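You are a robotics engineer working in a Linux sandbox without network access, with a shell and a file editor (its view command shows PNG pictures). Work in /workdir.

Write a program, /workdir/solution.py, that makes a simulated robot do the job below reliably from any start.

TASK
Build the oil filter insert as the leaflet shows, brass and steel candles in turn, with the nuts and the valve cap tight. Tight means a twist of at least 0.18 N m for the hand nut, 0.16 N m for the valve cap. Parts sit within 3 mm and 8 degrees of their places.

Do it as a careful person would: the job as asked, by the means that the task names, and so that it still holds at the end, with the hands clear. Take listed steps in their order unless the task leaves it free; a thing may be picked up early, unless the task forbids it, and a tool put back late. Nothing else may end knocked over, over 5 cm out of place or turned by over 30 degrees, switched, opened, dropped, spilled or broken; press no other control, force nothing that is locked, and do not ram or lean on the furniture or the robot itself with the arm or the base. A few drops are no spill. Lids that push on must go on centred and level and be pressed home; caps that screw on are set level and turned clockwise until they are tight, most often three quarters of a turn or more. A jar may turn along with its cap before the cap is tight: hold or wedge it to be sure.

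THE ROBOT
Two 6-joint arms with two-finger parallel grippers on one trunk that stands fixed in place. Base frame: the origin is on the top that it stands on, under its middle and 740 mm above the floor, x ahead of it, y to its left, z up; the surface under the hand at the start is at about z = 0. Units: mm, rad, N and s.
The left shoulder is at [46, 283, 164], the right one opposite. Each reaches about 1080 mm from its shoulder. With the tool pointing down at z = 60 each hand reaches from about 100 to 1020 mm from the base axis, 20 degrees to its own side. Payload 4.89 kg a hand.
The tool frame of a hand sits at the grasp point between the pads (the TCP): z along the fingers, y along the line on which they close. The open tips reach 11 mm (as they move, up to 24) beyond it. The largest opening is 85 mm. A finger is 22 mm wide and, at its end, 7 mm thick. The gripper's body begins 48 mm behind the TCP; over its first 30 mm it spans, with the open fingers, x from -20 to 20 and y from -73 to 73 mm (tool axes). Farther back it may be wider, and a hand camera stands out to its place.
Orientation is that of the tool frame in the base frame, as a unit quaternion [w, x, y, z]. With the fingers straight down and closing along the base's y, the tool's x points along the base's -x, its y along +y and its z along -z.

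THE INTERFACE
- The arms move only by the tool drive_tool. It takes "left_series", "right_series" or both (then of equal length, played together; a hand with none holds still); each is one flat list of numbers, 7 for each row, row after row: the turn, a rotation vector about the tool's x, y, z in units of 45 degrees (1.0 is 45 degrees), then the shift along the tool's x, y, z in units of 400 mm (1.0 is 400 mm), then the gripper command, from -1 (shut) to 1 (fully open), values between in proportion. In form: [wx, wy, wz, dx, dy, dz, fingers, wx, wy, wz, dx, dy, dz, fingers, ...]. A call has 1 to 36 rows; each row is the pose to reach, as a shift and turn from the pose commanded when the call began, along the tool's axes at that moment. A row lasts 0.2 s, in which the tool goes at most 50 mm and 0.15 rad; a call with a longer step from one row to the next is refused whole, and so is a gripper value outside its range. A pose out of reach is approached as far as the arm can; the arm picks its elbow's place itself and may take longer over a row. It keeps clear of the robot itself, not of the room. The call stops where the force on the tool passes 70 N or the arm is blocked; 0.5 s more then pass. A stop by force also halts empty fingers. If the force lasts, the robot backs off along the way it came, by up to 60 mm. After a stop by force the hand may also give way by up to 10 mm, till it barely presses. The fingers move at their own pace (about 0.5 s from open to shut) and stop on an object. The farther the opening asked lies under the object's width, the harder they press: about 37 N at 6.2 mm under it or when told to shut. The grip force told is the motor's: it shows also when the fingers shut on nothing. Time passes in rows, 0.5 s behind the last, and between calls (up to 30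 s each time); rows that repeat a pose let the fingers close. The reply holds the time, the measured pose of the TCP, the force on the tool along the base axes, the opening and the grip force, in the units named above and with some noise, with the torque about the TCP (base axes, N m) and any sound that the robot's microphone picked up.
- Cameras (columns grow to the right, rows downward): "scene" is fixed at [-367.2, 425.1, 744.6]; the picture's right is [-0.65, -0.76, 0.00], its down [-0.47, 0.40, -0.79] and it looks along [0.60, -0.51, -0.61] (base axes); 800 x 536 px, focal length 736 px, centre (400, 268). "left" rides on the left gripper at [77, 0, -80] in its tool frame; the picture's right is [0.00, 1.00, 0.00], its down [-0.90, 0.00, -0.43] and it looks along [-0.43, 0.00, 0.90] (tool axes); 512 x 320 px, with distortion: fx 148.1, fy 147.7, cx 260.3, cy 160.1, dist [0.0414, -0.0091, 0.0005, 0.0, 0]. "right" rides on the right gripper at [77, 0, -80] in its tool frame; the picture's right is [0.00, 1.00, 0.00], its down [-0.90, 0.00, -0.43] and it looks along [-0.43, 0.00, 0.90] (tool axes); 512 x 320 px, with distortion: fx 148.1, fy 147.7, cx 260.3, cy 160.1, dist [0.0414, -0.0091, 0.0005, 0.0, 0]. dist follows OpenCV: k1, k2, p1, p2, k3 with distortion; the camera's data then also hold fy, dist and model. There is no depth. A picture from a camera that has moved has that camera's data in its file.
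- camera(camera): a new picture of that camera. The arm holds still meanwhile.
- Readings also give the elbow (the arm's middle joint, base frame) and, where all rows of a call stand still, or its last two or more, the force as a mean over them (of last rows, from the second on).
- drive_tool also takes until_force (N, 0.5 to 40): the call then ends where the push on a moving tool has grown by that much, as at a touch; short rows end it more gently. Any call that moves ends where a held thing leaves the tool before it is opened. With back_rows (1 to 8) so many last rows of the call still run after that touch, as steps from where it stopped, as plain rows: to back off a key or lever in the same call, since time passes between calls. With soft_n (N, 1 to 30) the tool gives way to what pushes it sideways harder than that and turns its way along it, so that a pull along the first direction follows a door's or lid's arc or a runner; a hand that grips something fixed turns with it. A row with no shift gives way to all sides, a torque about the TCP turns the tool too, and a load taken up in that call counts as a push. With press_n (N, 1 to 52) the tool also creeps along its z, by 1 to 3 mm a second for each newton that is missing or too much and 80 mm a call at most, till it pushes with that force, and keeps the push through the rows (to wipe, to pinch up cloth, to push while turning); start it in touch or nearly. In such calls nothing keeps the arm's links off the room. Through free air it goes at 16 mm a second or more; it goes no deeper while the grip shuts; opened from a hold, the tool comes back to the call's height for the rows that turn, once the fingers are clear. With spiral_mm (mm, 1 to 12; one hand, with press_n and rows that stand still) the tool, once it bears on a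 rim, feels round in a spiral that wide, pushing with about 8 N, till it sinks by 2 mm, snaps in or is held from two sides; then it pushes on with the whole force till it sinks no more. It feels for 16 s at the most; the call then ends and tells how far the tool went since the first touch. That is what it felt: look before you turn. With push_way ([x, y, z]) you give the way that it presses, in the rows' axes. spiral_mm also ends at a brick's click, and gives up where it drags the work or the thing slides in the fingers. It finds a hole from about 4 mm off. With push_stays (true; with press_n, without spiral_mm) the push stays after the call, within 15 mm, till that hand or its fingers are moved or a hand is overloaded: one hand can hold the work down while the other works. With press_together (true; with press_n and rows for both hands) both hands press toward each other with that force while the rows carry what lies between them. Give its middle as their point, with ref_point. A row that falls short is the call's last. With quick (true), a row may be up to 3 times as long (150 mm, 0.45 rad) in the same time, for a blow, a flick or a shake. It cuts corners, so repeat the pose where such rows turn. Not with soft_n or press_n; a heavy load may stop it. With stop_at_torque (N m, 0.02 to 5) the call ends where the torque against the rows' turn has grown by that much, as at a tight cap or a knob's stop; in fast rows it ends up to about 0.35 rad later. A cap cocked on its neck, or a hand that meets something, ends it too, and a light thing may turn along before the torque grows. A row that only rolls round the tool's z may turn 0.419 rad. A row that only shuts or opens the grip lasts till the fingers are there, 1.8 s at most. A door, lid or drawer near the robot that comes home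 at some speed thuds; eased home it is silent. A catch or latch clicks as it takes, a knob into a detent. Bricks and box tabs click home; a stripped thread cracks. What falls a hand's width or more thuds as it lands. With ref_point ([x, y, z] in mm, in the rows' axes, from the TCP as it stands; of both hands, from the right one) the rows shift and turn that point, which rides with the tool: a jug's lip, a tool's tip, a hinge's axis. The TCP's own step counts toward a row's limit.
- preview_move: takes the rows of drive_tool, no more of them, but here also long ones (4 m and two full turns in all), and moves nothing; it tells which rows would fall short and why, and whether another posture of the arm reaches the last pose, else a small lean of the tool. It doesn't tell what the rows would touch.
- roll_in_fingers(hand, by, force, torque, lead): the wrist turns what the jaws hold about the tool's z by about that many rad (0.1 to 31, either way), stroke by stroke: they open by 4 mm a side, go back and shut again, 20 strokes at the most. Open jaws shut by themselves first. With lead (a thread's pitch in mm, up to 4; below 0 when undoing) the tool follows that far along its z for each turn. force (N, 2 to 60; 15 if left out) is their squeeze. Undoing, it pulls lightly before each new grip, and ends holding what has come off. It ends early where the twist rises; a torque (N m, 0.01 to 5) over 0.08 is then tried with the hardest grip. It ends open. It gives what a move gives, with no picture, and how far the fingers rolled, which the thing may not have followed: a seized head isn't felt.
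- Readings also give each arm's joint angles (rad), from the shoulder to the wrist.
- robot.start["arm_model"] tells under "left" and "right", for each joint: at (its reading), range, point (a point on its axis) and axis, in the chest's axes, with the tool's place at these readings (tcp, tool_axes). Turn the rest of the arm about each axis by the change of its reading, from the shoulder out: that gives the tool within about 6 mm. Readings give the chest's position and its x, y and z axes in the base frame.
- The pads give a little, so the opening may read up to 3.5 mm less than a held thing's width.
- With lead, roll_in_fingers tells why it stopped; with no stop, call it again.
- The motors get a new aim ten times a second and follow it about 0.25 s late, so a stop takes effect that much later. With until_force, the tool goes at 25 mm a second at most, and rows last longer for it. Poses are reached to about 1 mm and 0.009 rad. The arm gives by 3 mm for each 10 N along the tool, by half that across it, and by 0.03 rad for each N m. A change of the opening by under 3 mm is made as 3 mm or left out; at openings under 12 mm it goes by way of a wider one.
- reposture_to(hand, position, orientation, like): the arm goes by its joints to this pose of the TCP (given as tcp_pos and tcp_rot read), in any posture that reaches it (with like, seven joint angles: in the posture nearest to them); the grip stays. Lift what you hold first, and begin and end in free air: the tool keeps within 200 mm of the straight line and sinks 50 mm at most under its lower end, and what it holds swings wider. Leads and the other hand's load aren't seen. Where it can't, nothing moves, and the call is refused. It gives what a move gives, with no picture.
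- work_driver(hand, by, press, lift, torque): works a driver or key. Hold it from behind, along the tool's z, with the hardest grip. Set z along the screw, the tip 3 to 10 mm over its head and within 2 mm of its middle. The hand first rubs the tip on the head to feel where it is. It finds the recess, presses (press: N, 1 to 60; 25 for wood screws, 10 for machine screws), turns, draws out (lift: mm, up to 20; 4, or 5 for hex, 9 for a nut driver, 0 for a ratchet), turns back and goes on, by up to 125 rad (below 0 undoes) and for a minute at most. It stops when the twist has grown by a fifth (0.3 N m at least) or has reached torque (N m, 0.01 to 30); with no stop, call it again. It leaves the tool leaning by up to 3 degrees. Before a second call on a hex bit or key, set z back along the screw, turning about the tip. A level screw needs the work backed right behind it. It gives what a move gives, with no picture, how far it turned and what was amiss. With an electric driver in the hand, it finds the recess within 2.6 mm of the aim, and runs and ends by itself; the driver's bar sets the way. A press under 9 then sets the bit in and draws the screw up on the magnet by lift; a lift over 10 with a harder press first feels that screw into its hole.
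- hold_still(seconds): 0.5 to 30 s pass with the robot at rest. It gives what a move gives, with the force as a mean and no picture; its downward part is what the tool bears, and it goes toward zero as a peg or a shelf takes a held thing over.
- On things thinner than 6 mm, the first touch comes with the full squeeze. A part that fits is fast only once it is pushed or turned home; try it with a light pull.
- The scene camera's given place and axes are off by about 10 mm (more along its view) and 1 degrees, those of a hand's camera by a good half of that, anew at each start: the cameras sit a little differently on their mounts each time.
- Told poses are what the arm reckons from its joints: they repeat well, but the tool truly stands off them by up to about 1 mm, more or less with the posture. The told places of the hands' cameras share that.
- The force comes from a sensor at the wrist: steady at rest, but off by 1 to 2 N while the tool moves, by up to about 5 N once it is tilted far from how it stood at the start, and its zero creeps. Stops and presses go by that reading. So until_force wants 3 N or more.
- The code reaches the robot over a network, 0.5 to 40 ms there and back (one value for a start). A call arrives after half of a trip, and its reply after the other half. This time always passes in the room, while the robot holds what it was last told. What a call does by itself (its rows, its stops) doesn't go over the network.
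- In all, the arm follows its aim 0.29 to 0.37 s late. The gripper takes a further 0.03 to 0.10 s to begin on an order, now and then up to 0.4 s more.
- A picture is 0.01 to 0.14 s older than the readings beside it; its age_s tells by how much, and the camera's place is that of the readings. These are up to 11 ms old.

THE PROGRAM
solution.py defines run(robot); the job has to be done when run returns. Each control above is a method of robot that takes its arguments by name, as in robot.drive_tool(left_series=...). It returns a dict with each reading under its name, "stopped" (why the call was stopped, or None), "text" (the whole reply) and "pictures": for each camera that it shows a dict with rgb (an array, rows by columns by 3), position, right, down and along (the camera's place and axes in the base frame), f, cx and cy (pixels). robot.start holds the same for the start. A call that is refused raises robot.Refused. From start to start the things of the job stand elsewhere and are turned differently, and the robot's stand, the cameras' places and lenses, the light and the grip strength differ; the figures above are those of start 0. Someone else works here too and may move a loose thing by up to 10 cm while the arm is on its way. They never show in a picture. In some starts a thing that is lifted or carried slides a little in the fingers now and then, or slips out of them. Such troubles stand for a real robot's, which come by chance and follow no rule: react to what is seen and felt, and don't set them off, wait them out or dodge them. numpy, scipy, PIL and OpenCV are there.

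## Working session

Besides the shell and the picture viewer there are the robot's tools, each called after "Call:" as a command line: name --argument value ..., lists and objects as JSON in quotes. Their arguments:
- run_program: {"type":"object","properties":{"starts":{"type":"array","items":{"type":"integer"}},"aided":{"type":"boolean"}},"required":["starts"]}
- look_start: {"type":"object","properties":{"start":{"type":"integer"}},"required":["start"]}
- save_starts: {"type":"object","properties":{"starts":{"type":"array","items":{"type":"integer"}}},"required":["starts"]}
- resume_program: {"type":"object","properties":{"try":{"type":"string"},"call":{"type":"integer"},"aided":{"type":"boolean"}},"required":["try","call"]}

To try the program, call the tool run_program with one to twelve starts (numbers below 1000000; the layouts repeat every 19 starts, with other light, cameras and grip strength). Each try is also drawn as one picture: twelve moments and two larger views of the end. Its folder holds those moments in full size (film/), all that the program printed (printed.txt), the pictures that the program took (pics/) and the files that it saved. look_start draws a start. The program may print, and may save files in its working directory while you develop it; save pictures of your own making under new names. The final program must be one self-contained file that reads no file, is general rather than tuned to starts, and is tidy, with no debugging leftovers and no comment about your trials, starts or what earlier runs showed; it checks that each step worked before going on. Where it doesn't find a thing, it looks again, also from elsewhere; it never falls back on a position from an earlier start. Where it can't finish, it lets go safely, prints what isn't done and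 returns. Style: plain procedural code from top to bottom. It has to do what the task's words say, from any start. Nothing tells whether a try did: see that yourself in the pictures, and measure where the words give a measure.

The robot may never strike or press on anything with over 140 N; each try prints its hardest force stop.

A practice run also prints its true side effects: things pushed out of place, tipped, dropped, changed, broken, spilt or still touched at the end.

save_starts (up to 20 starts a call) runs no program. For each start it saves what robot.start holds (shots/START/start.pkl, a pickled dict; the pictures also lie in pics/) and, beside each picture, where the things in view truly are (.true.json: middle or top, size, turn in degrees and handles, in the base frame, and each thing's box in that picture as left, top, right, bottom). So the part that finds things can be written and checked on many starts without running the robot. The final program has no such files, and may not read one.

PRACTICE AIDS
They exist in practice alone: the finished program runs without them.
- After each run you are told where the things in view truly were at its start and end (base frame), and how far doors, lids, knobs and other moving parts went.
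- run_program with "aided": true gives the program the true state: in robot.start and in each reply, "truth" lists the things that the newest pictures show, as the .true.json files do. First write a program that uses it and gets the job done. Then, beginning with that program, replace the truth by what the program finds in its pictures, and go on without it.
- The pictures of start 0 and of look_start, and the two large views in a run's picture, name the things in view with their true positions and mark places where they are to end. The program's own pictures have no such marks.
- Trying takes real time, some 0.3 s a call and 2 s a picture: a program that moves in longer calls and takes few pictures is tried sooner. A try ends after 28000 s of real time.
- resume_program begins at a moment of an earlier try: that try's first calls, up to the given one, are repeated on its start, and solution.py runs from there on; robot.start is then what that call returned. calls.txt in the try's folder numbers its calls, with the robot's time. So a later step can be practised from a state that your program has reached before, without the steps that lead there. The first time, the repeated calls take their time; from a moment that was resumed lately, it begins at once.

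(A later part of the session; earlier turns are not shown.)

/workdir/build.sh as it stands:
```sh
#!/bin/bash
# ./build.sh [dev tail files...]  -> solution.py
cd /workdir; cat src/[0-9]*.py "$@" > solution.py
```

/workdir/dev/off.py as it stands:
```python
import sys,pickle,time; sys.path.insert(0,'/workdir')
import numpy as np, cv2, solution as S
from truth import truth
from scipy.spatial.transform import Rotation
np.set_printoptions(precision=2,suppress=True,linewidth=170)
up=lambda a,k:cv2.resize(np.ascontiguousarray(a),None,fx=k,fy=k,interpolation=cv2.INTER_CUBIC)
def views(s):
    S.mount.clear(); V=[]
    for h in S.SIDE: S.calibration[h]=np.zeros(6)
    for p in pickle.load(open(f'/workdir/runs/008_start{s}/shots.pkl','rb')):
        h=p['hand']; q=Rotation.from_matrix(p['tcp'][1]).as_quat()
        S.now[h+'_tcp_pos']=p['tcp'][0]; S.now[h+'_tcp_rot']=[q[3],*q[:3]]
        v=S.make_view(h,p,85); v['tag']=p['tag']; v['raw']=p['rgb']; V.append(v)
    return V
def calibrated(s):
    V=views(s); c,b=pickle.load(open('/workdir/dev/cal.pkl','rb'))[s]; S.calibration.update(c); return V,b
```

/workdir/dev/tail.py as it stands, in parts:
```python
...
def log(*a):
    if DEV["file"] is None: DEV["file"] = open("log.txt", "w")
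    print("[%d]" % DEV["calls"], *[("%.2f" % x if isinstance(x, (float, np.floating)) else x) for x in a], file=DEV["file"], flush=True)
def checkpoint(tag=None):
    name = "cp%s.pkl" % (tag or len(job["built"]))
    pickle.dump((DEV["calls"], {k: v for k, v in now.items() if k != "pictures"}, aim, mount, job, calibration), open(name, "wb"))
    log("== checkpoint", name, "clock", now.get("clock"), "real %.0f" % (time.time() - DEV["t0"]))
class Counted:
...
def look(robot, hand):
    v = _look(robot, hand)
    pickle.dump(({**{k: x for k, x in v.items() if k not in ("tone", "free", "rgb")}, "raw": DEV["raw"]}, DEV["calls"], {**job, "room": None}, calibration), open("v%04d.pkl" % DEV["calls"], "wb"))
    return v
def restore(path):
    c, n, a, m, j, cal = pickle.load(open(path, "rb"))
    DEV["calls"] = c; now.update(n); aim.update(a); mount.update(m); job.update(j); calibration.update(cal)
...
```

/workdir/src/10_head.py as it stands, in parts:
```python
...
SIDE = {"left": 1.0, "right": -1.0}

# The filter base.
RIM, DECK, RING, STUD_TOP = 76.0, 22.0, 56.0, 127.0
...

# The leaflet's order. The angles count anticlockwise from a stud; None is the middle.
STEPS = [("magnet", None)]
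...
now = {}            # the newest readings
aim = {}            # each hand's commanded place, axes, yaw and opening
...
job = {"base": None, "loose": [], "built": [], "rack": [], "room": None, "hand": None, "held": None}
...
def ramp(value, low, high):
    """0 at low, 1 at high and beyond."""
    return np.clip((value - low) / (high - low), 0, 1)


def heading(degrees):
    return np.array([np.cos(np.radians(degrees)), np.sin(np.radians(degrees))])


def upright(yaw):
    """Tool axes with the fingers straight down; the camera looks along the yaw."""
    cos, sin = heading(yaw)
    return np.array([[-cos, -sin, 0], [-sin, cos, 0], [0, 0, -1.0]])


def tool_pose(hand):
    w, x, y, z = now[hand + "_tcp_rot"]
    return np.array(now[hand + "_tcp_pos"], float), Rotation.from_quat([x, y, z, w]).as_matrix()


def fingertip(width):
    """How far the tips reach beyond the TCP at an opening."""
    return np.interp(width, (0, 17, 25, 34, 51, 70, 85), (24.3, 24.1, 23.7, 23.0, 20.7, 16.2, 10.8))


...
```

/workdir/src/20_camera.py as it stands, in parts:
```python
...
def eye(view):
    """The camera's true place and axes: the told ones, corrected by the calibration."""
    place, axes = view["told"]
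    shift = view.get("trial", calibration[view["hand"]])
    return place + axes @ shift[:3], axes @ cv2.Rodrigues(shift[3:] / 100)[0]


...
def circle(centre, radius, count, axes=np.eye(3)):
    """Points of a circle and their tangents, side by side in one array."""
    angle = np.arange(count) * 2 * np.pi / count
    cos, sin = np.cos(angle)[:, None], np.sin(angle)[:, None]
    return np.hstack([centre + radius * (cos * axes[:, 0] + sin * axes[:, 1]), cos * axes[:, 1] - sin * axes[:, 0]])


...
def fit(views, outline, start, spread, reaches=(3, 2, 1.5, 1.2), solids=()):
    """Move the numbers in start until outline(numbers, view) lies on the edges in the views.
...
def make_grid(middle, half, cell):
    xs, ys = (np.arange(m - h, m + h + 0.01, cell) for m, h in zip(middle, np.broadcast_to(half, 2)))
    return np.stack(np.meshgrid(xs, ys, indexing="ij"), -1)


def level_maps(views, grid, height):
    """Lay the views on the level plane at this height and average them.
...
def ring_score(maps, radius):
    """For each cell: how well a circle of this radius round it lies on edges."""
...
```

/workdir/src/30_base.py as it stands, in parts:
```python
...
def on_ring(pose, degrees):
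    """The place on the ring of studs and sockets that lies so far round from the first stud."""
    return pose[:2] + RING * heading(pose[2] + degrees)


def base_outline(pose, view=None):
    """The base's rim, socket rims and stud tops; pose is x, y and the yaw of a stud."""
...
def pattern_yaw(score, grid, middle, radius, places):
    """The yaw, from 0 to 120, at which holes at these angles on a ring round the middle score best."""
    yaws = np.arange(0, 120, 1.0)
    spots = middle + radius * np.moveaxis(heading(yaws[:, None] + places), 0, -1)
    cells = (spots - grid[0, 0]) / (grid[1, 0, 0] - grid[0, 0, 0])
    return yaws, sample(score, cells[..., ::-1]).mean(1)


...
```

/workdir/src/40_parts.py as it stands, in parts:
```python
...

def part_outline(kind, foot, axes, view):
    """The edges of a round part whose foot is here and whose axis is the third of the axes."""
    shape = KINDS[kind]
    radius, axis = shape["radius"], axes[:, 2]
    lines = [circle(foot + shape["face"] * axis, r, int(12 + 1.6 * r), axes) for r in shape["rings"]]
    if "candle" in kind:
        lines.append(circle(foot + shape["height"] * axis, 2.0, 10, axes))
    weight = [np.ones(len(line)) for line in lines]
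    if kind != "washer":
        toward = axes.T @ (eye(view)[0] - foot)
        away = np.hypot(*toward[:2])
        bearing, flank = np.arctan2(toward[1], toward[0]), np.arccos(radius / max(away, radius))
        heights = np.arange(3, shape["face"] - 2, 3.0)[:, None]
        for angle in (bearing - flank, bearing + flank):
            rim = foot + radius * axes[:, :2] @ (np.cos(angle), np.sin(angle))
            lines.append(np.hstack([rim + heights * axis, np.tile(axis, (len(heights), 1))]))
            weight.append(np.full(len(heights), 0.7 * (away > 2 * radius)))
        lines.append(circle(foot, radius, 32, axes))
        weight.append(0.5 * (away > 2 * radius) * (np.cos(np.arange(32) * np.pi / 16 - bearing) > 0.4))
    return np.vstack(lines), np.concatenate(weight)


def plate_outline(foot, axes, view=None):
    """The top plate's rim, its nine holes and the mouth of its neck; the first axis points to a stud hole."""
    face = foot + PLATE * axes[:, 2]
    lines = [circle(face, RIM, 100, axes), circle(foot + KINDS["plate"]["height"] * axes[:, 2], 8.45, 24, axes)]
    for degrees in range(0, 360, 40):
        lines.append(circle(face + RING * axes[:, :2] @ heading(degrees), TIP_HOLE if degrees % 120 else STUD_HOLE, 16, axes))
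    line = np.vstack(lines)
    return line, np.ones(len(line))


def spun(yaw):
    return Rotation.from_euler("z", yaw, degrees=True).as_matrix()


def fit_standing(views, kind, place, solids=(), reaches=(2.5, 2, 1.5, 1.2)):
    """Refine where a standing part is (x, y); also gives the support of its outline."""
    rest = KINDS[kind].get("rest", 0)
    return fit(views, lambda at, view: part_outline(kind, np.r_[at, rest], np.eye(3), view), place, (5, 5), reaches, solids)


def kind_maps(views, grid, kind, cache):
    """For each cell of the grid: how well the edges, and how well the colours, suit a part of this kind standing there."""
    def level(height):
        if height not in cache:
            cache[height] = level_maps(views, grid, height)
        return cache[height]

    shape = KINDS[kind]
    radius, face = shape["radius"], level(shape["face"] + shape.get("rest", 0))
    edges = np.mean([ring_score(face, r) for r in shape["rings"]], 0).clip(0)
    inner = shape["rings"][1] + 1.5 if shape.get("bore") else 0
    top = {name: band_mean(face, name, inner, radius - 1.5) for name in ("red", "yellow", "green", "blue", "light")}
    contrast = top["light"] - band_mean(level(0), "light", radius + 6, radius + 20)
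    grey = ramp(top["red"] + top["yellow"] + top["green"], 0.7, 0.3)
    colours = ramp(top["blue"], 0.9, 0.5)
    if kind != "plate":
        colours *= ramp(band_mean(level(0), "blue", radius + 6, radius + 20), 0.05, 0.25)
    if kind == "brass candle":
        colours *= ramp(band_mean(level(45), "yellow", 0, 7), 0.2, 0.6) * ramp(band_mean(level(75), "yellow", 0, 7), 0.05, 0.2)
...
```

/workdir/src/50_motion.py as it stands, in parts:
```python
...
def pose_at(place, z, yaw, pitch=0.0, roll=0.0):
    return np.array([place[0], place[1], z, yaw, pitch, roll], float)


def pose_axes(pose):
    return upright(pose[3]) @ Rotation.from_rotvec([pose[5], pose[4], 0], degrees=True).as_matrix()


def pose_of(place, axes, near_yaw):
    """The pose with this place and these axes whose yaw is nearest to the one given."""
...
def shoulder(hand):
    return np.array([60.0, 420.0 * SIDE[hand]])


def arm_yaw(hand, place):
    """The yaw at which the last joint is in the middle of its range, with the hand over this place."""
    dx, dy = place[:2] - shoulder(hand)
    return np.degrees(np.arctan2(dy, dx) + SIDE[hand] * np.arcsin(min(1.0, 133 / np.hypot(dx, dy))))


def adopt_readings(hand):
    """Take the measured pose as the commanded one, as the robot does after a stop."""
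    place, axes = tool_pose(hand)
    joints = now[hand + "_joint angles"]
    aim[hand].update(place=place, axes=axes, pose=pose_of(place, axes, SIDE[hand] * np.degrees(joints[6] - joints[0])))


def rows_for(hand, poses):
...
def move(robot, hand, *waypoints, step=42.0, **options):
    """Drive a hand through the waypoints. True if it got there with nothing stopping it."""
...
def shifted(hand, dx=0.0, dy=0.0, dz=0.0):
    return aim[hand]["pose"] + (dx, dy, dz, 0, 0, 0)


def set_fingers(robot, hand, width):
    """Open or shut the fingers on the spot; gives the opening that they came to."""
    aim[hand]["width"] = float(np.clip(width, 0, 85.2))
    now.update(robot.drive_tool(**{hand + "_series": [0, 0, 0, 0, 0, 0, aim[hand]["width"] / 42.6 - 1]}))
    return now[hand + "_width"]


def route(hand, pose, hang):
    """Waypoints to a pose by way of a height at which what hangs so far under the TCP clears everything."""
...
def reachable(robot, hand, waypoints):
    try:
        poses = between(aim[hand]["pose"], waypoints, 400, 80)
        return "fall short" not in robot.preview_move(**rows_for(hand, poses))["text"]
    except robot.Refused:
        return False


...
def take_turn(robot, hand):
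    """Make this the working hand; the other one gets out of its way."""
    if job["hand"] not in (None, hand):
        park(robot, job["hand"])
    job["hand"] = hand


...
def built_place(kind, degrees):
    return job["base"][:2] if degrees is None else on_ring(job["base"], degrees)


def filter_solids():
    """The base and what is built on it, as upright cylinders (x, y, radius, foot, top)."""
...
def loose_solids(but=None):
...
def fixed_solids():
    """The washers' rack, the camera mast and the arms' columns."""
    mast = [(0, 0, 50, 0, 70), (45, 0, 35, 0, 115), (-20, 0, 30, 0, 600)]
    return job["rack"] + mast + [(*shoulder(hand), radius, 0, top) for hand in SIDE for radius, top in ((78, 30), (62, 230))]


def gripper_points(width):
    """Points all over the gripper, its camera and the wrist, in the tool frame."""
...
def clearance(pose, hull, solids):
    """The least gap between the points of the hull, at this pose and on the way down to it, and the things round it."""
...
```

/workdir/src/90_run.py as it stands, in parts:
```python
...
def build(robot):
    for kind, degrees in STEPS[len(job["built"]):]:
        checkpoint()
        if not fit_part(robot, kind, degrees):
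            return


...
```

```bash
cd /workdir && python3 - <<'E'
t=open('src/10_head.py').read()
a=t.index('# The filter base.'); b=t.index("# The leaflet's order.")
t=t[:a]+'''# The filter's base and top plate.
RIM, DECK, RING, STUD_TOP = 76.0, 22.0, 56.0, 127.0
PLATE, STUD_HOLE, TIP_HOLE = 6.2, 4.65, 6.25
SURE = 0.33         # a sighting has to score this much
SAFE = 150.0        # nothing of the job stands higher than this

# The loose parts: how many there are, the outer radius, the full height, the height of the top face, how far the
# fingers reach down over that face, and the height at which the part rests. "rings" are the circles on the face.
# "edges" are all circles that show: height, radius, and whether the near half (1), the far half (-1) or all (0).
# "mouth" is the height of the part's foot where it meets its socket or stud, "seat" where it is home.
CANDLE = dict(count=3, radius=11.0, height=100.0, face=89.5, grip=20.0, rest=0.0, mouth=22.0, seat=10.0, rings=(10.9,),
              edges=((1, 10.6, 1), (13.4, 11, 1), (85, 11, 1), (90.2, 10.5, -1), (90.7, 5, 1)))
KINDS = {
    "plate": dict(count=1, radius=76.0, height=34.0, face=6.0, grip=-2.5, rest=0.0, mouth=127.0, seat=100.0,
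                  rings=(76.2,), edges=((PLATE, 76.1, 0), (34, 8.45, 0))),
    "magnet": dict(count=1, radius=13.0, height=70.0, face=70.0, grip=22.0, rest=0.0, mouth=22.0, seat=10.0,
                   rings=(12.7,), edges=((1.5, 13, 1), (69, 12.7, 0))),
    "brass candle": CANDLE,
    "steel candle": CANDLE,
    "spacer": dict(count=3, radius=9.0, height=78.0, face=78.0, grip=22.0, rest=0.0, mouth=127.0, seat=22.0,
                   rings=(8.8, 4.3), edges=((1, 9, 1), (78, 8.9, -1), (77.7, 4.6, 0))),
    "washer": dict(count=3, radius=11.0, height=4.0, face=4.0, grip=5.0, rest=14.0, mouth=127.0, seat=106.0,
                   rings=(11.0, 4.2), edges=((2.6, 11, 1), (3.3, 11, -1), (3.2, 4.8, 0))),
    "nut": dict(count=3, radius=13.0, height=14.0, face=14.0, grip=11.0, rest=0.0, mouth=127.0, seat=110.0,
                rings=(12.7, 4.1), edges=((0, 13, 1), (13.8, 13, 0), (13.9, 4, 0))),
    "poppet": dict(count=1, radius=8.0, height=16.0, face=16.0, grip=7.0, rest=0.0, mouth=134.0, seat=106.0,
                   rings=(8.0,), edges=((2, 8, 1), (16, 8, 0))),
    "spring": dict(count=1, radius=8.0, height=20.0, face=20.0, grip=8.0, rest=0.0, mouth=134.0, seat=122.0,
                   rings=(7.8, 4.8), edges=((1.5, 8, 1), (20, 7.8, -1), (20.8, 5, 0))),
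    "cap": dict(count=1, radius=16.8, height=24.0, face=24.0, grip=16.0, rest=0.0, mouth=134.0, seat=122.0,
                rings=(16.0,), edges=((0, 16.8, 1), (23.5, 16.3, -1))),
}

'''+t[b:]
open('src/10_head.py','w').write(t)

t=open('src/40_parts.py').read()
a=t.index('def part_outline'); b=t.index('def plate_outline')
t=t[:a]+'''def part_outline(kind, foot, axes, view):
    """The edges of a round part whose foot is here and whose axis is the third of the axes."""
    shape, axis = KINDS[kind], axes[:, 2]
    toward = axes.T @ (eye(view)[0] - foot)
    away, bearing = np.hypot(*toward[:2]), np.arctan2(toward[1], toward[0])
    aslant = away > 2 * shape["radius"]
    lines, weights = [], []
    for height, radius, side in shape["edges"]:
        count = int(14 + 1.6 * radius)
        facing = np.cos(np.arange(count) * 2 * np.pi / count - bearing)
        lines.append(circle(foot + height * axis, radius, count, axes))
        weights.append((side * facing >= 0.3 * abs(side)) * (1.0 if height > 2 else 0.5) * (aslant or side < 1))
    heights = np.arange(3, shape["face"] - 2, 3.0)[:, None]
    flank = np.arccos(shape["radius"] / max(away, shape["radius"]))
    for angle in (bearing - flank, bearing + flank):
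        rim = foot + shape["radius"] * axes[:, :2] @ (np.cos(angle), np.sin(angle))
        lines.append(np.hstack([rim + heights * axis, np.tile(axis, (len(heights), 1))]))
        weights.append(np.full(len(heights), 0.7 * aslant))
    return np.vstack(lines), np.concatenate(weights)


'''+t[b:]
t=t.replace('''    rest = KINDS[kind].get("rest", 0)
''','''    rest = KINDS[kind]["rest"]
''').replace('shape.get("rest", 0)','shape["rest"]').replace('''inner = shape["rings"][1] + 1.5 if shape.get("bore") else 0''','''inner = shape["rings"][1] + 1.5 if shape["rings"][1:] else 0''')
open('src/40_parts.py','w').write(t)
E
grep -n "get(\"rest\|SEATS\|MOUTHS\|LOWEST" src/50_motion.py src/60_survey.py; cat dev/t_det.py
```

```text
src/50_motion.py:146:        place, seat = built_place(kind, degrees), SEATS[kind]
src/50_motion.py:158:            rest = shape.get("rest", 0)
from off import *
N={'plate':'filter top plate','magnet':'magnet core','brass candle':'brass filter candle','steel candle':'steel filter candle','spacer':'spacer tube','washer':'thick washer','poppet':'valve poppet','nut':'hand nut','spring':'valve spring','cap':'-'}
S.SURE=0.01; out={}
for s in range(10):
    V,b=calibrated(s); t0=time.time(); T=truth(s); line=''
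    F=S.detect(V,(350,0),(320,580),{k:v['count']+1 for k,v in S.KINDS.items() },[(b[0],b[1],76,0,22)]); out[s]=[]
    for k,sh in S.KINDS.items():
        P=[(p,v) for n,p,v in F if n==k]+[(np.zeros(2),0)]*4; n=sh['count']; out[s]+=[(k,p) for p,_ in P[:n]]
        miss=[t['centre'][:2] for t in T if t['name']==N[k] and min(np.linalg.norm(p-t['centre'][:2]) for p,_ in P[:n])>4]
        line+=' %s %.2f/%.2f%s'%(k[:4],P[n-1][1],P[n][1],' MISS%s'%miss if miss else '')
    print(s,line,'%.0fs'%(time.time()-t0))
pickle.dump(out,open('parts.pkl','wb'))
```

```bash
cd /workdir && sed -i 's/place, seat = built_place(kind, degrees), SEATS\[kind\]/place, seat = built_place(kind, degrees), KINDS[kind]["seat"]/; s/rest = shape.get("rest", 0)/rest = shape["rest"]/' src/50_motion.py
cat > src/70_pick.py <<'E'

# ---------------------------------------------------------------- picking up

def grip_width(kind):
    return 28.0 if kind == "plate" else 2 * KINDS[kind]["radius"]


def grasp_pose(part, yaw, pitch):
    """The pose at which the shut fingertips are at the part's axis, as far down as its kind wants."""
    shape = KINDS[part["kind"]]
    floor = PLATE if part["kind"] == "plate" else 0.0
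    lowest = floor + 2 + 11 * abs(np.sin(np.radians(pitch)))
    pose = pose_at(part["place"], max(shape["rest"] + shape["face"] - shape["grip"], lowest), yaw, pitch)
    pose[:3] -= fingertip(grip_width(part["kind"])) * pose_axes(pose)[:, 2]
    return pose


def wrist_reach(hand, pose):
    return np.linalg.norm(pose[:2] - 250 * pose_axes(pose)[:2, 2] - shoulder(hand))


def grasp_options(part, pitches):
    """Ways to take a part that leave room for the hand, each with a score."""
    solids = filter_solids() + loose_solids(part) + fixed_solids()
    for hand in SIDE:
        for play in (12, 7):
            width = grip_width(part["kind"]) + play
            hull = gripper_points(width)
            for pitch in pitches:
                for yaw in arm_yaw(hand, part["place"]) + np.arange(-160, 161, 10):
                    pose = grasp_pose(part, yaw, pitch)
                    reach = wrist_reach(hand, pose)
                    gap = clearance(pose, hull, solids) if 230 < reach < 920 else -9
                    effort = (abs(yaw - aim[hand]["pose"][3]) + abs(yaw - arm_yaw(hand, pose))) / 150 + (hand != job["hand"])
                    awkward = 5 * ramp(reach, 290, 230) + 4 * ramp(reach, 650, 900) + 2 * (play < 10) + abs(pitch) / 5
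                    if gap > -1:
                        yield min(gap, 12) + 0.1 * min(gap, 30) - effort - awkward, part, hand, yaw, pitch, width


def plan_grasp(robot, parts):
    """Choose among these parts the part, hand, yaw, lean and opening with the most room that the arm can reach."""
    for pitches in ((0,), (-15, 15, 25), (-25, 35, 45)):
        refused = []
        options = [option for part in parts for option in grasp_options(part, pitches)]
        for score, part, hand, yaw, pitch, width in sorted(options, key=lambda option: -option[0]):
            if len(refused) > 12 or any(part is p and (hand, pitch) == way and abs(yaw - y) < 45 for p, way, y in refused):
                continue
            take_turn(robot, hand)
            pose = grasp_pose(part, yaw, pitch)
            if reachable(robot, hand, route(hand, pose, 25 + pose[2])):
                log("grasp", part["kind"], part["place"], hand, round(yaw), pitch, width, "score", score, "refused", len(refused))
                return part, hand, yaw, pitch, width
            refused.append((part, (hand, pitch), yaw))
    return None


def at_height(pose, z):
    return np.r_[pose[:2], z, pose[3:]]


def pick(robot, kind):
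    """Find a part of this kind, take it and lift it. True if the working hand then holds it."""
    plan = plan_grasp(robot, [part for part in job["loose"] if part["kind"] == kind])
    if plan is None:
        return False
    part, hand, yaw, pitch, width = plan
    aim[hand]["width"] = width
    shape, solids, views = KINDS[kind], filter_solids() + loose_solids(part), []
    over = shape["rest"] + shape["height"] + 34
    for z, reaches in ((SAFE + 25, (4, 3, 2, 1.5, 1.2)), (over, (2.5, 2, 1.5, 1.2))):
        pose = at_height(grasp_pose(part, yaw, pitch), z)
        if not move(robot, hand, *([pose] if views else route(hand, pose, 25))):
            return False
        views.append(look(robot, hand))
        place, support = fit_standing(views[-1:], kind, part["place"], solids, reaches)
        log(" seen", place - part["place"], support)
        part["place"] = place
    spin = plate_spin(views, place) if kind == "plate" else 0.0
    pose = grasp_pose(part, yaw, pitch)
    if not move(robot, hand, at_height(pose, over - 5), pose, step=5, until_force=6):
        return False
    opening = set_fingers(robot, hand, 0)
    tool, axes = tool_pose(hand)
    foot = axes.T @ (np.r_[place, shape["rest"]] - tool)
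    log(" shut", opening, now[hand + "_finger_force"], foot)
    foot[1] = 0
    job["held"] = {"kind": kind, "foot": foot, "axes": axes.T @ spun(spin), "opening": opening, "leans": pitch != 0}
    job["held"]["taken"] = (foot, job["held"]["axes"])
    job["loose"] = [other for other in job["loose"] if other is not part]
    move(robot, hand, shifted(hand, dz=20), step=10)
    log(" lifted", now[hand + "_width"], now[hand + "_wrist_force"], measure_held(look(robot, hand)))
    return True


def plate_spin(views, place):
    """The yaw of one of the stud holes of the plate that lies here; they are the three smallest of its nine."""
    grid = make_grid(place, RIM, 1.0)
    maps = level_maps(views, grid, PLATE)
    small, large = ring_score(maps, STUD_HOLE), ring_score(maps, TIP_HOLE)
    yaws, studs = pattern_yaw(small - large, grid, place, RING, np.array([0, 120, 240]))
    _, holes = pattern_yaw(small + large, grid, place, RING, np.arange(0, 360, 40))
    return yaws[np.argmax(studs + 2 * holes)]


def held_pose(tool):
    """The held part's foot and axes in the base frame."""
    return tool[0] + tool[1] @ job["held"]["foot"], tool[1] @ job["held"]["axes"]


def measure_held(view):
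    """See how the part sits in the fingers now. Gives the support of its outline."""
    held, (tool, axes) = job["held"], view["tool"]
    kind = held["kind"]

    def placed(change):
        turn = Rotation.from_rotvec(change[3:], degrees=True).as_matrix()
        return pivot + change[:3] + turn @ (held["taken"][0] - pivot), turn @ held["taken"][1]

    def outline(change, view):
        foot, own = placed(change)
        if kind == "plate":
            return plate_outline(tool + axes @ foot, axes @ own)
        return part_outline(kind, tool + axes @ foot, axes @ own, view)

    pivot = np.array([0, 0, fingertip(grip_width(kind)) - 6])
    change, support = fit([view], outline, np.zeros(6), (0.3, 0.5, 0.6, 0.2, 0.5, 2 * (kind == "plate")), (3, 2, 1.5, 1.2, 1.2))
    held["foot"], held["axes"] = placed(change)
    log("  held", change, held["foot"], support)
    return support
E
cat > src/80_place.py <<'E'

# ---------------------------------------------------------------- putting in place

def has_plate():
    return ("plate", None) in job["built"]


def filter_outline(pose, view):
    """The edges of the filter as it is built so far that tell where it stands."""
    if has_plate():
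        line = plate_outline(np.r_[pose[:2], KINDS["plate"]["seat"]], spun(pose[2]))[0]
        line = np.vstack([line] + [circle(np.r_[on_ring(pose, degrees), STUD_TOP], 2.85, 20) for degrees in (0, 120, 240)])
    else:
        line = base_outline(pose)[0]
    return line, np.ones(len(line))


def held_solids(view):
    if job["held"] is None:
        return []
    shape, foot = KINDS[job["held"]["kind"]], held_pose(view["tool"])[0]
    return [(*foot[:2], shape["radius"] + 1.5, foot[2], foot[2] + shape["face"])]


def refit_filter(view, reaches=(3, 2, 1.5, 1.2)):
    """Bring the filter's pose up to date from a view. Gives the support of its outline."""
    solids = [(x, y, radius + 1.5, foot, top) for x, y, radius, foot, top in filter_solids()[1:]] + loose_solids() + held_solids(view)
    pose, support = fit([view], filter_outline, job["base"], (3, 3, 3), reaches, solids)
    log("  filter", pose - job["base"], support)
    if support > 0.3:
        job["base"] = pose
    return support


def carrying_pose(place, z, yaw):
    """The tool's pose at about this yaw that holds the part upright with its foot at this place and height."""
    held = job["held"]
    axes = Rotation.align_vectors([(0, 0, 1)], [upright(yaw) @ held["axes"][:, 2]])[0].as_matrix() @ upright(yaw)
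    return pose_of(np.r_[place, z] - axes @ held["foot"], axes, yaw)


def hang():
    """How far the fingers, or what they hold, reach under the TCP."""
    return 25.0 if job["held"] is None else max(25.0, np.linalg.norm(job["held"]["foot"]))


def foot_height(hand):
    return held_pose(tool_pose(hand))[0][2]


def release(robot, hand):
    set_fingers(robot, hand, grip_width(job["held"]["kind"]) + 8)
    job["held"] = None
    move(robot, hand, shifted(hand, dz=25), step=10)
    move(robot, hand, at_height(aim[hand]["pose"], max(SAFE + 30, aim[hand]["pose"][2] + 5)))


def set_down(robot, hand):
    """Stand the held part on a free spot of the table where it is easy to take again."""
    kind = job["held"]["kind"]
    solids = filter_solids() + loose_solids() + fixed_solids()
    spots, others = make_grid((320, 0), (140, 400), 20).reshape(-1, 2), np.array(solids)
    room = (np.linalg.norm(spots[:, None] - others[:, :2], axis=2) - others[:, 2]).min(1) - KINDS[kind]["radius"]
    score = np.minimum(room, 60) - abs(np.linalg.norm(spots - shoulder(hand), axis=1) - 400) / 6
    score -= np.linalg.norm(spots - aim[hand]["pose"][:2], axis=1) / 40
    hull = gripper_points(grip_width(kind) + 8)
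    for spot in spots[np.argsort(-score)[:12]]:
        for yaw in sorted(arm_yaw(hand, spot) + np.arange(-150, 151, 30), key=lambda yaw: abs(yaw - aim[hand]["pose"][3])):
            low = carrying_pose(spot, -3, yaw)
            if 270 < wrist_reach(hand, low) < 800 and clearance(low, hull, solids) > 8 and reachable(robot, hand, route(hand, low, hang())):
                move(robot, hand, *route(hand, carrying_pose(spot, 10, yaw), hang()))
                move(robot, hand, low, step=2, until_force=4)
                log("set down", kind, spot, held_pose(tool_pose(hand))[0])
                job["loose"].append({"kind": kind, "place": held_pose(tool_pose(hand))[0][:2]})
                release(robot, hand)
                return True
    return False


def plan_placing(robot, hand, kind, degrees):
    """The yaw with the most room for the hand at the part's seat."""
    place, seat, options = built_place(kind, degrees), KINDS[kind]["seat"], []
    hull = gripper_points(grip_width(kind) + 8)
    solids = [solid for solid in filter_solids() if np.hypot(*(solid[:2] - place)) > 1] + loose_solids() + fixed_solids()
    middle = arm_yaw(hand, place)
    yaws = middle + np.arange(-150, 151, 10)
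    if kind == "plate":
        yaws = [yaw for yaw in plate_yaw(0) + np.arange(-480, 481, 120) if abs(yaw - middle) < 150]
    for yaw in yaws:
        gap = clearance(carrying_pose(place, seat, yaw), hull, solids)
        facing = heading(yaw) @ (job["base"][:2] - place) / RING
        options.append((min(gap, 7) + 1.5 * facing - abs(yaw - aim[hand]["pose"][3]) / 200, gap, yaw))
    for _, gap, yaw in sorted(options, reverse=True)[:10]:
        if reachable(robot, hand, route(hand, carrying_pose(place, max(seat, KINDS[kind]["mouth"] - 110), yaw), hang())):
            log("place", kind, degrees, round(yaw), "gap", round(gap, 1))
            return yaw
    return None


def plate_yaw(near):
    """The tool's yaw, nearest to the one given, at which the held plate's stud holes are over the studs."""
    hole = upright(0) @ job["held"]["axes"][:, 0]
    return near + (job["base"][2] - np.degrees(np.arctan2(hole[1], hole[0])) - near + 60) % 120 - 60


def bring_over(robot, hand, kind, degrees):
    """Carry the held part to just over its seat and line it up by sight. Gives the yaw, or None."""
    yaw = plan_placing(robot, hand, kind, degrees)
    if yaw is None:
        return None
    # The plate would hide the base, so it stops short of it for the look.
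    aside = 105 * heading(yaw) * (kind == "plate")
    high = carrying_pose(built_place(kind, degrees) + aside, SAFE + 5, yaw)
    if not move(robot, hand, *route(hand, high, hang())):
        return None
    view = look(robot, hand)
    measure_held(view)
    refit_filter(view)
    if kind == "plate":
        yaw = plate_yaw(yaw)
    place, mouth = built_place(kind, degrees), KINDS[kind]["mouth"]
    move(robot, hand, carrying_pose(place, SAFE + 5, yaw), carrying_pose(place, mouth + 14, yaw), step=25)
    miss = held_pose(tool_pose(hand))[0][:2] - place
    move(robot, hand, carrying_pose(place - miss, mouth + 4, yaw), step=5)
    log("  off", miss, held_pose(tool_pose(hand))[0] - np.r_[place, mouth])
    return yaw


def insert(robot, hand, kind, degrees):
    shape, place = KINDS[kind], built_place(kind, degrees)
    floor = shape["seat"] - 2
    move(robot, hand, shifted(hand, dz=max(floor, shape["mouth"] - 8) - foot_height(hand)), step=1.5, until_force=6)
    log("  first", held_pose(tool_pose(hand))[0] - np.r_[place, 0], now[hand + "_wrist_force"])
    if foot_height(hand) > shape["mouth"] - 4:
        reply = robot.drive_tool(**rows_for(hand, [aim[hand]["pose"]] * 3), press_n=8, spiral_mm=4)
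        now.update(reply)
        adopt_readings(hand)
        log("  spiral", reply["stopped"], held_pose(tool_pose(hand))[0] - np.r_[place, 0], now[hand + "_wrist_force"], now["clock"])
    if foot_height(hand) > floor + 3:
        move(robot, hand, shifted(hand, dz=floor - foot_height(hand)), step=4, until_force=10)
        log("  second", held_pose(tool_pose(hand))[0] - np.r_[place, 0], now[hand + "_wrist_force"])


def fit_part(robot, kind, degrees):
    if not pick(robot, kind):
        return False
    if job["held"]["leans"] and not (set_down(robot, job["hand"]) and pick(robot, kind)):
        return False
    hand = job["hand"]
    yaw = bring_over(robot, hand, kind, degrees)
    if yaw is None:
        return False
    insert(robot, hand, kind, degrees)
    release(robot, hand)
    job["built"].append((kind, degrees))
    refit_filter(look(robot, hand))
    return True
E
cat > dev/x.py <<'E'
STEPS[:] = STEPS[:14]
def run(robot):
    robot = Counted(robot)
    restore("/workdir/runs/009_start0/cp0.pkl")
    build(robot)
    checkpoint("end")
E
./build.sh dev/tail.py dev/x.py; python3 -c "import solution"
```

```text
(no output)
```

Call:
resume_program --try "009_start0" --call 77

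```text
start 0: the program ran to its end; ended at 546 s after 312 calls; force stops 0; side effects: none; picture: runs/012_start0/film.png
truly, at the start (base frame, mm): filter base middle [309.0, -119.0, 63.0], turned -96.0 degrees; magnet core middle [448.0, -292.0, 35.0], turned 142.0 degrees; brass filter candle middle [232.0, 3.0, 50.0], turned -91.0 degrees; steel filter candle middle [307.0, -290.0, 50.0], turned -99.0 degrees; brass filter candle middle [312.0, 20.0, 50.0], turned -65.0 degrees; steel filter candle middle [244.0, -238.0, 50.0], turned -105.0 degrees; brass filter candle middle [401.0, -8.0, 50.0], turned -94.0 degrees; steel filter candle middle [378.0, -308.0, 50.0], turned -68.0 degrees; spacer tube middle [508.0, -26.0, 39.0], turned -118.0 degrees; thick washer middle [455.0, -104.0, 16.0], turned -93.0 degrees; spacer tube middle [300.0, 65.0, 39.0], turned -61.0 degrees; thick washer middle [452.0, -159.0, 16.0], turned -93.0 degrees; spacer tube middle [325.0, 232.0, 39.0], turned -96.0 degrees; thick washer middle [449.0, -213.0, 16.0], turned -93.0 degrees; filter top plate middle [256.0, -448.0, 17.0], turned 154.0 degrees; valve poppet middle [186.0, 13.0, 8.0], turned -67.0 degrees
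truly, at the end (base frame, mm): filter base middle [310.0, -119.0, 63.0], turned -95.0 degrees; magnet core middle [311.0, -119.0, 45.0], turned 94.0 degrees; brass filter candle middle [315.0, -175.0, 60.0], turned 30.0 degrees; steel filter candle middle [350.0, -159.0, 60.0], turned 13.0 degrees; brass filter candle middle [357.0, -87.0, 60.0], turned -19.0 degrees; steel filter candle middle [324.0, -65.0, 60.0], turned -161.0 degrees; brass filter candle middle [260.0, -96.0, 60.0], turned -22.0 degrees; steel filter candle middle [256.0, -133.0, 60.0], turned -120.0 degrees; spacer tube middle [287.0, -68.0, 61.0], turned -177.0 degrees; thick washer middle [366.0, -125.0, 108.0], turned -26.0 degrees; spacer tube middle [279.0, -165.0, 61.0], turned 16.0 degrees; thick washer middle [278.0, -164.0, 108.0], turned 59.0 degrees; spacer tube middle [366.0, -124.0, 61.0], turned 157.0 degrees; thick washer middle [287.0, -68.0, 108.0], turned -86.0 degrees; filter top plate middle [310.0, -119.0, 117.0], turned 144.0 degrees; valve poppet middle [186.0, 13.0, 8.0], turned -67.0 degrees
```

```bash
cd /workdir && sed -e 's/stopped in row \([0-9]*\) (\(left\|right\) hand): /r\1 /; s/; the commanded pose[^[]*/ /; s/the force on the tool changed by as much as was asked/TOUCH/' runs/012_start0/log.txt | cut -c1-170
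```

```text
[77] == checkpoint cp0.pkl clock 88.30 real 0
[78] grasp magnet [ 448.65 -292.24] right -21 0 38.00 score 14.81 refused 0
[80]  seen [0.53 0.12] 0.75
[82]  seen [-0.41  0.02] 0.61
[84]  shut 25.60 36.10 [-0.15  0.37 71.7 ]
[86]   held [ 0.15  0.79  0.48 -0.02  0.24  0.  ] [ 0.23  0.81 72.18] 0.57
[86]  lifted 25.60 [-0.2, 0.0, -1.9] 0.57
[87] place magnet None -70 gap 3.80
[89]   held [ 0.11  0.93  0.59 -0.03  0.05  0.  ] [ 0.01  0.96 72.29] 0.39
[89]   filter [-0.12  0.04  0.02] 0.77
[91]   off [ 0.28 -1.09] [-0.02  0.71  4.11]
[92] stop right [ 309.48 -117.52   86.19  -69.56   -0.05    0.03] [ 309.7 -117.    93.4] r7 TOUCH [0.2, 0.0, -1.7]
[92]   first [ 0.08  1.61 21.11] [0.2, 0.0, -1.7]
[93]   spiral r3 it sank and bears again, or is held from two sides [ 0.4  -0.78  9.11] [-0.5, -0.3, -1.4] 111.50
[97]   filter [-0.02 -0.11 -0.05] 0.77
[97] == checkpoint cp1.pkl clock 115.40 real 20
[98] grasp brass candle [401.85  -8.02] right -64 0 34.00 score 14.30 refused 0
[100]  seen [0.49 0.21] 0.81
[102]  seen [-0.21 -0.07] 0.82
[104]  shut 21.60 36.30 [ 0.75 -0.22 94.  ]
[106]   held [0.17 0.6  0.27 0.11 0.17 0.  ] [ 1.15  0.46 94.26] 0.77
[106]  lifted 21.60 [-0.2, 0.5, -0.7] 0.77
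[107] place brass candle 40 8 gap 9.70
[109]   held [0.19 0.65 0.31 0.11 0.13 0.  ] [ 1.11  0.51 94.31] 0.76
[109]   filter [ 0.53 -0.29 -0.11] 0.70
[111]   off [0.03 0.31] [0.03 0.11 4.39]
[112] stop right [261.42 -95.21 107.92   8.08  -0.28  -0.07] [261.  -95.6 115.7] r7 TOUCH [-0.5, -0.4, 0.8]
[112]   first [ 0.04 -0.82 21.39] [-0.5, -0.4, 0.8]
[113]   spiral r3 it sank and bears again, or is held from two sides [-2.58 -0.7   9.59] [0.2, 0.1, 1.0] 140.40
[117]   filter [-0.37  0.21  0.06] 0.79
[117] == checkpoint cp2.pkl clock 144.40 real 46
[118] grasp brass candle [233.61   3.8 ] right 1 0 34.00 score 14.60 refused 0
[120]  seen [-0.03 -0.09] 0.85
[122]  seen [-0.23  0.09] 0.83
[124]  shut 22.00 36.70 [ 0.52 -0.   93.9 ]
[126]   held [0.5  0.76 1.19 0.08 0.45 0.  ] [ 1.63  0.65 95.08] 0.66
[126]  lifted 22.00 [-0.4, -0.1, -0.7] 0.66
[127] place brass candle 160 122 gap 8.60
[129]   held [0.51 0.68 1.21 0.08 0.39 0.  ] [ 1.56  0.57 95.11] 0.59
[129]   filter [0.16 0.15 0.11] 0.72
[131]   off [-0.21 -0.  ] [-0.11  0.1   3.98]
[132] stop right [ 315.56 -173.51  109.14  121.87   -0.62    0.04] [ 315.4 -173.5  115.8] r7 TOUCH [-0.5, -0.5, 1.4]
[132]   first [-0.11 -0.1  20.68] [-0.5, -0.5, 1.4]
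[133]   spiral r3 it sank and bears again, or is held from two sides [-1.65 -1.13  8.48] [-0.1, -0.3, 0.6] 170.40
[137]   filter [-0.31 -0.17  0.  ] 0.70
[137] == checkpoint cp3.pkl clock 174.40 real 74
[138] grasp brass candle [312.62  20.01] right 105 0 34.00 score 14.49 refused 0
[140]  seen [0.95 0.66] 0.86
[142]  seen [-0.13 -0.16] 0.85
[144]  shut 21.60 36.50 [ 0.33 -0.11 93.8 ]
[146]   held [ 0.57  0.84  1.06 -0.15  0.44  0.  ] [ 1.49  1.04 94.86] 0.87
[146]  lifted 21.60 [-0.2, -0.6, -1.0] 0.87
[147] place brass candle 280 151 gap 7.40
[149]   held [ 0.53  0.94  0.89 -0.16  0.43  0.  ] [ 1.43  1.15 94.68] 0.84
[149]   filter [ 0.27  0.1  -0.08] 0.82
[151]   off [ 0.31 -0.71] [-0.62  1.    4.3 ]
[152] stop right [356.84 -85.06 108.39 150.94  -0.52   0.09] [356.7 -85.3 115.8] r7 TOUCH [-0.1, -0.3, 1.3]
[152]   first [-0.92  0.8  21.1 ] [-0.1, -0.3, 1.3]
[153]   spiral r3 it sank and bears again, or is held from two sides [-1.77 -1.49  8.82] [-0.1, -0.5, 0.8] 198.00
[157]   filter [-0.32 -0.06  0.28] 0.62
[157] == checkpoint cp4.pkl clock 202.00 real 98
[158] grasp steel candle [ 379.26 -306.76] right -4 0 34.00 score 13.97 refused 0
[160]  seen [ 0.09 -0.26] 0.62
[162]  seen [-0.41 -0.07] 0.72
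[164]  shut 22.00 37.10 [-0.43 -0.37 93.2 ]
[166]   held [0.54 0.42 1.16 0.03 0.64 0.  ] [ 0.95  0.39 94.36] 0.70
[166]  lifted 22.00 [-0.3, -0.2, -0.4] 0.70
[167] place steel candle 80 -57 gap 8.80
[169]   held [0.58 0.7  1.2  0.02 0.57 0.  ] [ 0.9   0.68 94.4 ] 0.76
[169]   filter [ 0.51  0.04 -0.2 ] 0.79
[171]   off [ 0.72 -0.3 ] [-0.62  0.72  3.8 ]
[172]   first [-0.52  0.72 14.8 ] [0.2, -0.2, -0.3]
[173]   second [-0.62  0.52  8.7 ] [-0.9, -0.8, 4.4]
[177]   filter [-0.42  0.01 -0.08] 0.69
[177] == checkpoint cp5.pkl clock 230.10 real 122
[178] grasp steel candle [ 307.92 -289.62] right -51 0 34.00 score 13.80 refused 0
[180]  seen [ 0.44 -0.13] 0.62
[182]  seen [-0.03  0.61] 0.61
[184]  shut 22.00 37.00 [ 0.14  0.19 93.1 ]
[186]   held [0.29 0.68 0.57 0.07 0.27 0.  ] [ 0.79  0.59 93.67] 0.65
[186]  lifted 22.00 [0.0, -0.3, -0.7] 0.65
[187] place steel candle 200 62 gap 9.00
[189]   held [0.38 0.67 0.78 0.1  0.13 0.  ] [ 0.7   0.54 93.88] 0.79
[189]   filter [-0.37  0.02  0.03] 0.81
[191]   off [-0.48  0.47] [ 0.46 -0.33  4.02]
[192] stop right [ 350.73 -159.08  107.86   62.13   -0.24   -0.15] [ 350.6 -158.8  115.2] r7 TOUCH [-0.2, -0.3, 0.7]
[192]   first [ 0.36 -0.23 21.32] [-0.2, -0.3, 0.7]
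[193]   spiral r3 it sank and bears again, or is held from two sides [-1.64 -1.34  9.12] [-0.7, -0.6, 1.2] 256.60
[197]   filter [ 0.04 -0.11 -0.09] 0.64
[197] == checkpoint cp6.pkl clock 260.60 real 150
[203] grasp steel candle [ 245.37 -236.94] right 24 0 34.00 score 12.22 refused 3
[205]  seen [0.04 0.2 ] 0.68
[207]  seen [-0.16  0.12] 0.80
[209]  shut 21.60 36.40 [ 0.31 -0.15 92.9 ]
[211]   held [ 0.65  0.87  1.25 -0.08  0.84  0.  ] [ 2.05  0.97 94.14] 0.56
[211]  lifted 21.60 [-0.5, -0.1, -1.0] 0.56
[212] place steel candle 320 -34 gap 9.40
[214]   held [ 0.68  0.61  1.46 -0.05  0.65  0.  ] [ 1.84  0.67 94.35] 0.79
[214]   filter [ 0.67 -0.02  0.18] 0.75
[216]   off [-0.08  0.86] [ 0.06 -0.06  3.54]
[217] stop right [326.44 -66.69 108.83 -34.22  -0.56  -0.09] [326.6 -66.8 114.9] r8 TOUCH [-0.7, -0.3, 0.8]
[217]   first [ 0.66 -0.96 20.54] [-0.7, -0.3, 0.8]
[218]   spiral r3 it sank and bears again, or is held from two sides [-3.01  1.04  8.67] [-0.3, -0.4, 0.8] 290.80
[222]   filter [-0.48  0.15 -0.13] 0.62
[222] == checkpoint cp7.pkl clock 294.80 real 180
[223] grasp spacer [509.16 -26.46] right -32 0 30.00 score 14.58 refused 0
[225]  seen [0.44 0.8 ] 0.87
[227]  seen [-0.27 -0.36] 0.89
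[229]  shut 18.00 37.30 [-0.15  0.55 80.3 ]
[231]   held [0.28 1.08 0.89 0.02 0.14 0.  ] [ 0.27  1.06 81.19] 0.82
[231]  lifted 18.00 [-0.3, -0.5, -0.4] 0.82
[232] place spacer 0 -91 gap 6.30
[234]   held [ 0.29  1.3   0.95 -0.03  0.1   0.  ] [ 0.25  1.33 81.25] 0.65
[234]   filter [ 0.46 -0.01  0.19] 0.59
[236]   off [-0.35 -0.48] [-0.22  1.01  3.35]
[237]   first [  0.48   0.48 119.85] [-0.4, -0.9, 0.9]
[238]   second [ 0.08 -0.52 21.05] [-3.4, -4.4, 3.6]
[242]   filter [-0.36  0.    0.03] 0.51
[242] == checkpoint cp8.pkl clock 323.20 real 209
[243] grasp spacer [299.89  65.04] right -91 0 30.00 score 14.06 refused 0
[245]  seen [1.55 1.35] 0.79
[247]  seen [-0.27 -0.17] 0.64
[249]  shut 18.00 37.20 [ 0.12 -0.46 80.1 ]
[251]   held [-0.08  1.18 -0.16 -0.01 -0.04  0.  ] [ 0.    1.2  79.94] 0.48
[251]  lifted 18.00 [0.1, 0.3, -0.6] 0.48
[252] place spacer 120 -14 gap 8.00
[254]   held [-0.03  0.75  0.07 -0.02 -0.03  0.  ] [ 0.06  0.77 80.17] 0.75
[254]   filter [ 0.49  0.59 -0.65] 0.50
[256]   off [0.11 0.1 ] [-0.19 -0.    3.84]
[257]   first [ -0.55  -0.18 119.24] [-0.5, -0.3, 0.4]
[258] stop right [ 277.83 -164.11  100.09  -13.73    0.03   -0.14] [ 277.  -164.4  102.1] r26 TOUCH [-0.8, -0.1, 0.6]
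[258]   second [-0.92 -0.42 21.94] [-0.8, -0.1, 0.6]
[262]   filter [-0.34 -0.33  0.61] 0.64
[262] == checkpoint cp9.pkl clock 351.10 real 238
[264] grasp spacer [325.68 232.1 ] left -11 0 30.00 score 13.93 refused 0
[266]  seen [ 0.39 -0.36] 0.85
[268]  seen [-0.52  0.38] 0.90
[270]  shut 18.00 36.50 [ 0.59  0.33 80.  ]
[272]   held [ 0.21 -0.29  0.77 -0.06  0.18  0.  ] [ 0.99 -0.23 80.77] 0.65
[272]  lifted 18.00 [-0.1, -0.7, -0.4] 0.65
[273] place spacer 240 -118 gap 7.90
[275]   held [ 0.19 -0.96  0.78  0.03  0.16  0.  ] [ 0.95 -0.99 80.78] 0.69
[275]   filter [-0.87 -1.   -0.09] 0.83
[277]   off [ 0.05 -0.33] [-0.07  0.03  4.12]
[278] stop left [ 366.14 -125.27  199.66 -118.28   -0.27   -0.04] [ 365.6 -125.1  204.5] r9 TOUCH [-0.3, -0.2, -0.7]
[278]   first [ -1.15   0.46 123.72] [-0.3, -0.2, -0.7]
[279]   spiral None [-1.3   0.59 44.32] [-3.3, 2.9, 1.1] 386.40
[280]   second [-1.3   0.49 21.42] [-4.5, 3.1, 4.2]
[284]   filter [ 0.08 -0.35  0.14] 0.73
[284] == checkpoint cp10.pkl clock 393.10 real 290
[294] grasp plate [ 256.72 -447.88] right -10 15 40.00 score 8.96 refused 1
[296]  seen [0.   0.21] 0.98
[298]  seen [0.07 0.29] 0.91
[300]  shut 29.10 37.00 [-3.18 -0.17 34.44]
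[302]   held [ 1.85  0.91 -0.1   0.03  0.06 -0.73] [-1.31  0.94 34.34] 0.90
[302]  lifted 29.10 [-0.4, -0.1, -3.1] 0.90
[305] stop right [ 466.97 -402.93   30.54  -16.53   14.82    0.2 ] [ 466.6 -402.2   34.2] r7 TOUCH [-0.2, -0.6, -2.6]
[305] set down plate [ 460. -400.] [ 459.5  -399.17    0.7 ]
[309] grasp plate [ 459.5  -399.17] right -16 0 40.00 score 15.00 refused 0
[311]  seen [ 1.73 -0.4 ] 0.92
[313]  seen [-0.13  0.27] 0.94
[315]  shut 29.10 36.30 [ 0.43  0.28 31.6 ]
[317]   held [ 1.77  1.06 -0.42 -0.03 -0.09 -0.64] [ 2.18  1.07 31.18] 0.88
[317]  lifted 29.10 [-0.2, -0.3, -3.1] 0.88
[318] place plate None -20 gap 15.90
[320]   held [ 1.77  1.08 -0.28 -0.   -0.13 -0.6 ] [ 2.17  1.07 31.31] 0.84
[320]   filter [ 0.95  1.2  -0.23] 0.75
[322]   off [ 0.23 -0.19] [ 0.23 -0.19  3.68]
[323] stop right [ 312.43 -119.7   150.65  -19.77   -0.04    0.33] [ 312.  -119.4  157.1] r6 TOUCH [-0.4, -0.5, -2.5]
[323]   first [ -0.67   0.41 125.78] [-0.4, -0.5, -2.5]
[324]   spiral r3 it sank and bears again, or is held from two sides [ -2.05  -0.95 100.16] [0.1, 1.8, -2.4] 447.40
[328]   filter [-0.66 -1.05  0.22] 0.75
[328] == checkpoint cp11.pkl clock 451.20 real 370
[329] grasp washer [ 448.57 -212.66] right -89 0 34.00 score 9.44 refused 0
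[331]  seen [ 1.   -0.13] 0.52
[333]  seen [ 0.33 -0.41] 0.53
[335]  shut 22.00 37.00 [-0.59  0.03 23.2 ]
[337]   held [-0.    0.51  0.04 -0.01  0.03  0.  ] [-0.59  0.51 23.24] 0.31
[337]  lifted 22.00 [-0.5, -0.1, 0.0] 0.31
[338] place washer 0 -81 gap 0.90
[340]   held [ 0.07  0.75  0.21 -0.01 -0.01  0.  ] [-0.52  0.75 23.41] 0.48
[340]   filter [ 0.52 -0.17 -0.12] 0.71
[342]   off [ 0.26 -0.33] [-0.24  0.37  4.09]
[343]   first [  0.06   0.17 119.09] [-0.1, 0.1, 0.2]
[344]   second [  0.06   0.59 106.99] [-1.9, -1.8, 9.2]
[348]   filter [-0.21  0.17  0.12] 0.63
[348] == checkpoint cp12.pkl clock 476.20 real 406
[349] grasp washer [ 452.2  -158.22] right -103 0 34.00 score 5.81 refused 0
[351]  seen [-0.19  0.24] 0.53
[353]  seen [ 1.33 -0.3 ] 0.49
[355]  shut 21.60 36.90 [-0.5  -0.06 22.6 ]
[357]   held [-0.    0.68  0.05 -0.01  0.06  0.  ] [-0.5   0.68 22.65] 0.47
[357]  lifted 21.60 [-0.3, -0.3, -0.1] 0.47
[358] place washer 120 46 gap 0.30
[360]   held [ 0.07  0.6   0.19 -0.01 -0.04  0.  ] [-0.43  0.6  22.79] 0.57
[360]   filter [-0.26  0.04 -0.06] 0.86
[362]   off [-0.05 -0.07] [0.13 0.18 4.01]
[363] stop right [ 277.96 -165.54  141.79   46.12    0.04    0.01] [ 277.8 -165.4  148. ] r8 TOUCH [-0.7, -0.1, 0.9]
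[363]   first [ -0.07   0.28 125.21] [-0.7, -0.1, 0.9]
[364]   spiral r3 it sank and bears again, or is held from two sides [ -0.9   -0.48 107.71] [-0.2, -0.1, 1.7] 500.10
[365] stop right [ 277.   -166.1   126.79   46.16    0.      0.  ] [ 277.1 -166.1  130.5] r2 TOUCH [0.1, -0.2, 1.6]
[365]   second [ -0.8   -0.48 107.71] [0.1, -0.2, 1.6]
[369]   filter [-0.06  0.36 -0.03] 0.84
[369] == checkpoint cp13.pkl clock 505.00 real 478
[370] grasp washer [ 455.26 -103.59] right 93 0 34.00 score 4.85 refused 0
[372]  seen [0.45 0.19] 0.61
[374]  seen [0.3  0.34] 0.57
[376]  shut 21.60 36.80 [ 0.03  0.52 22.8 ]
[378]   held [ 0.52  0.75  1.73 -0.    0.09  0.  ] [ 0.55  0.75 24.53] 0.63
[378]  lifted 21.60 [-0.1, 0.0, 0.0] 0.63
[379] place washer 240 166 gap 2.10
[381]   held [ 0.47  0.85  1.44 -0.01  0.02  0.  ] [ 0.5   0.85 24.24] 0.54
[381]   filter [-0.32 -0.63  0.23] 0.79
[383]   off [ 0.24 -0.21] [-0.16  0.39  4.16]
[384] stop right [ 365.15 -123.81  143.09  165.79   -0.01    0.33] [ 364.8 -124.2  147.5] r9 TOUCH [-0.5, -0.5, 0.1]
[384]   first [ -0.56  -0.22 123.26] [-0.5, -0.5, 0.1]
[385]   spiral None [  0.11  -1.   106.47] [-0.2, -1.4, 9.0] 541.60
[389]   filter [ 0.96  0.7  -0.28] 0.81
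[389] == checkpoint cpend.pkl clock 545.80 real 699
```

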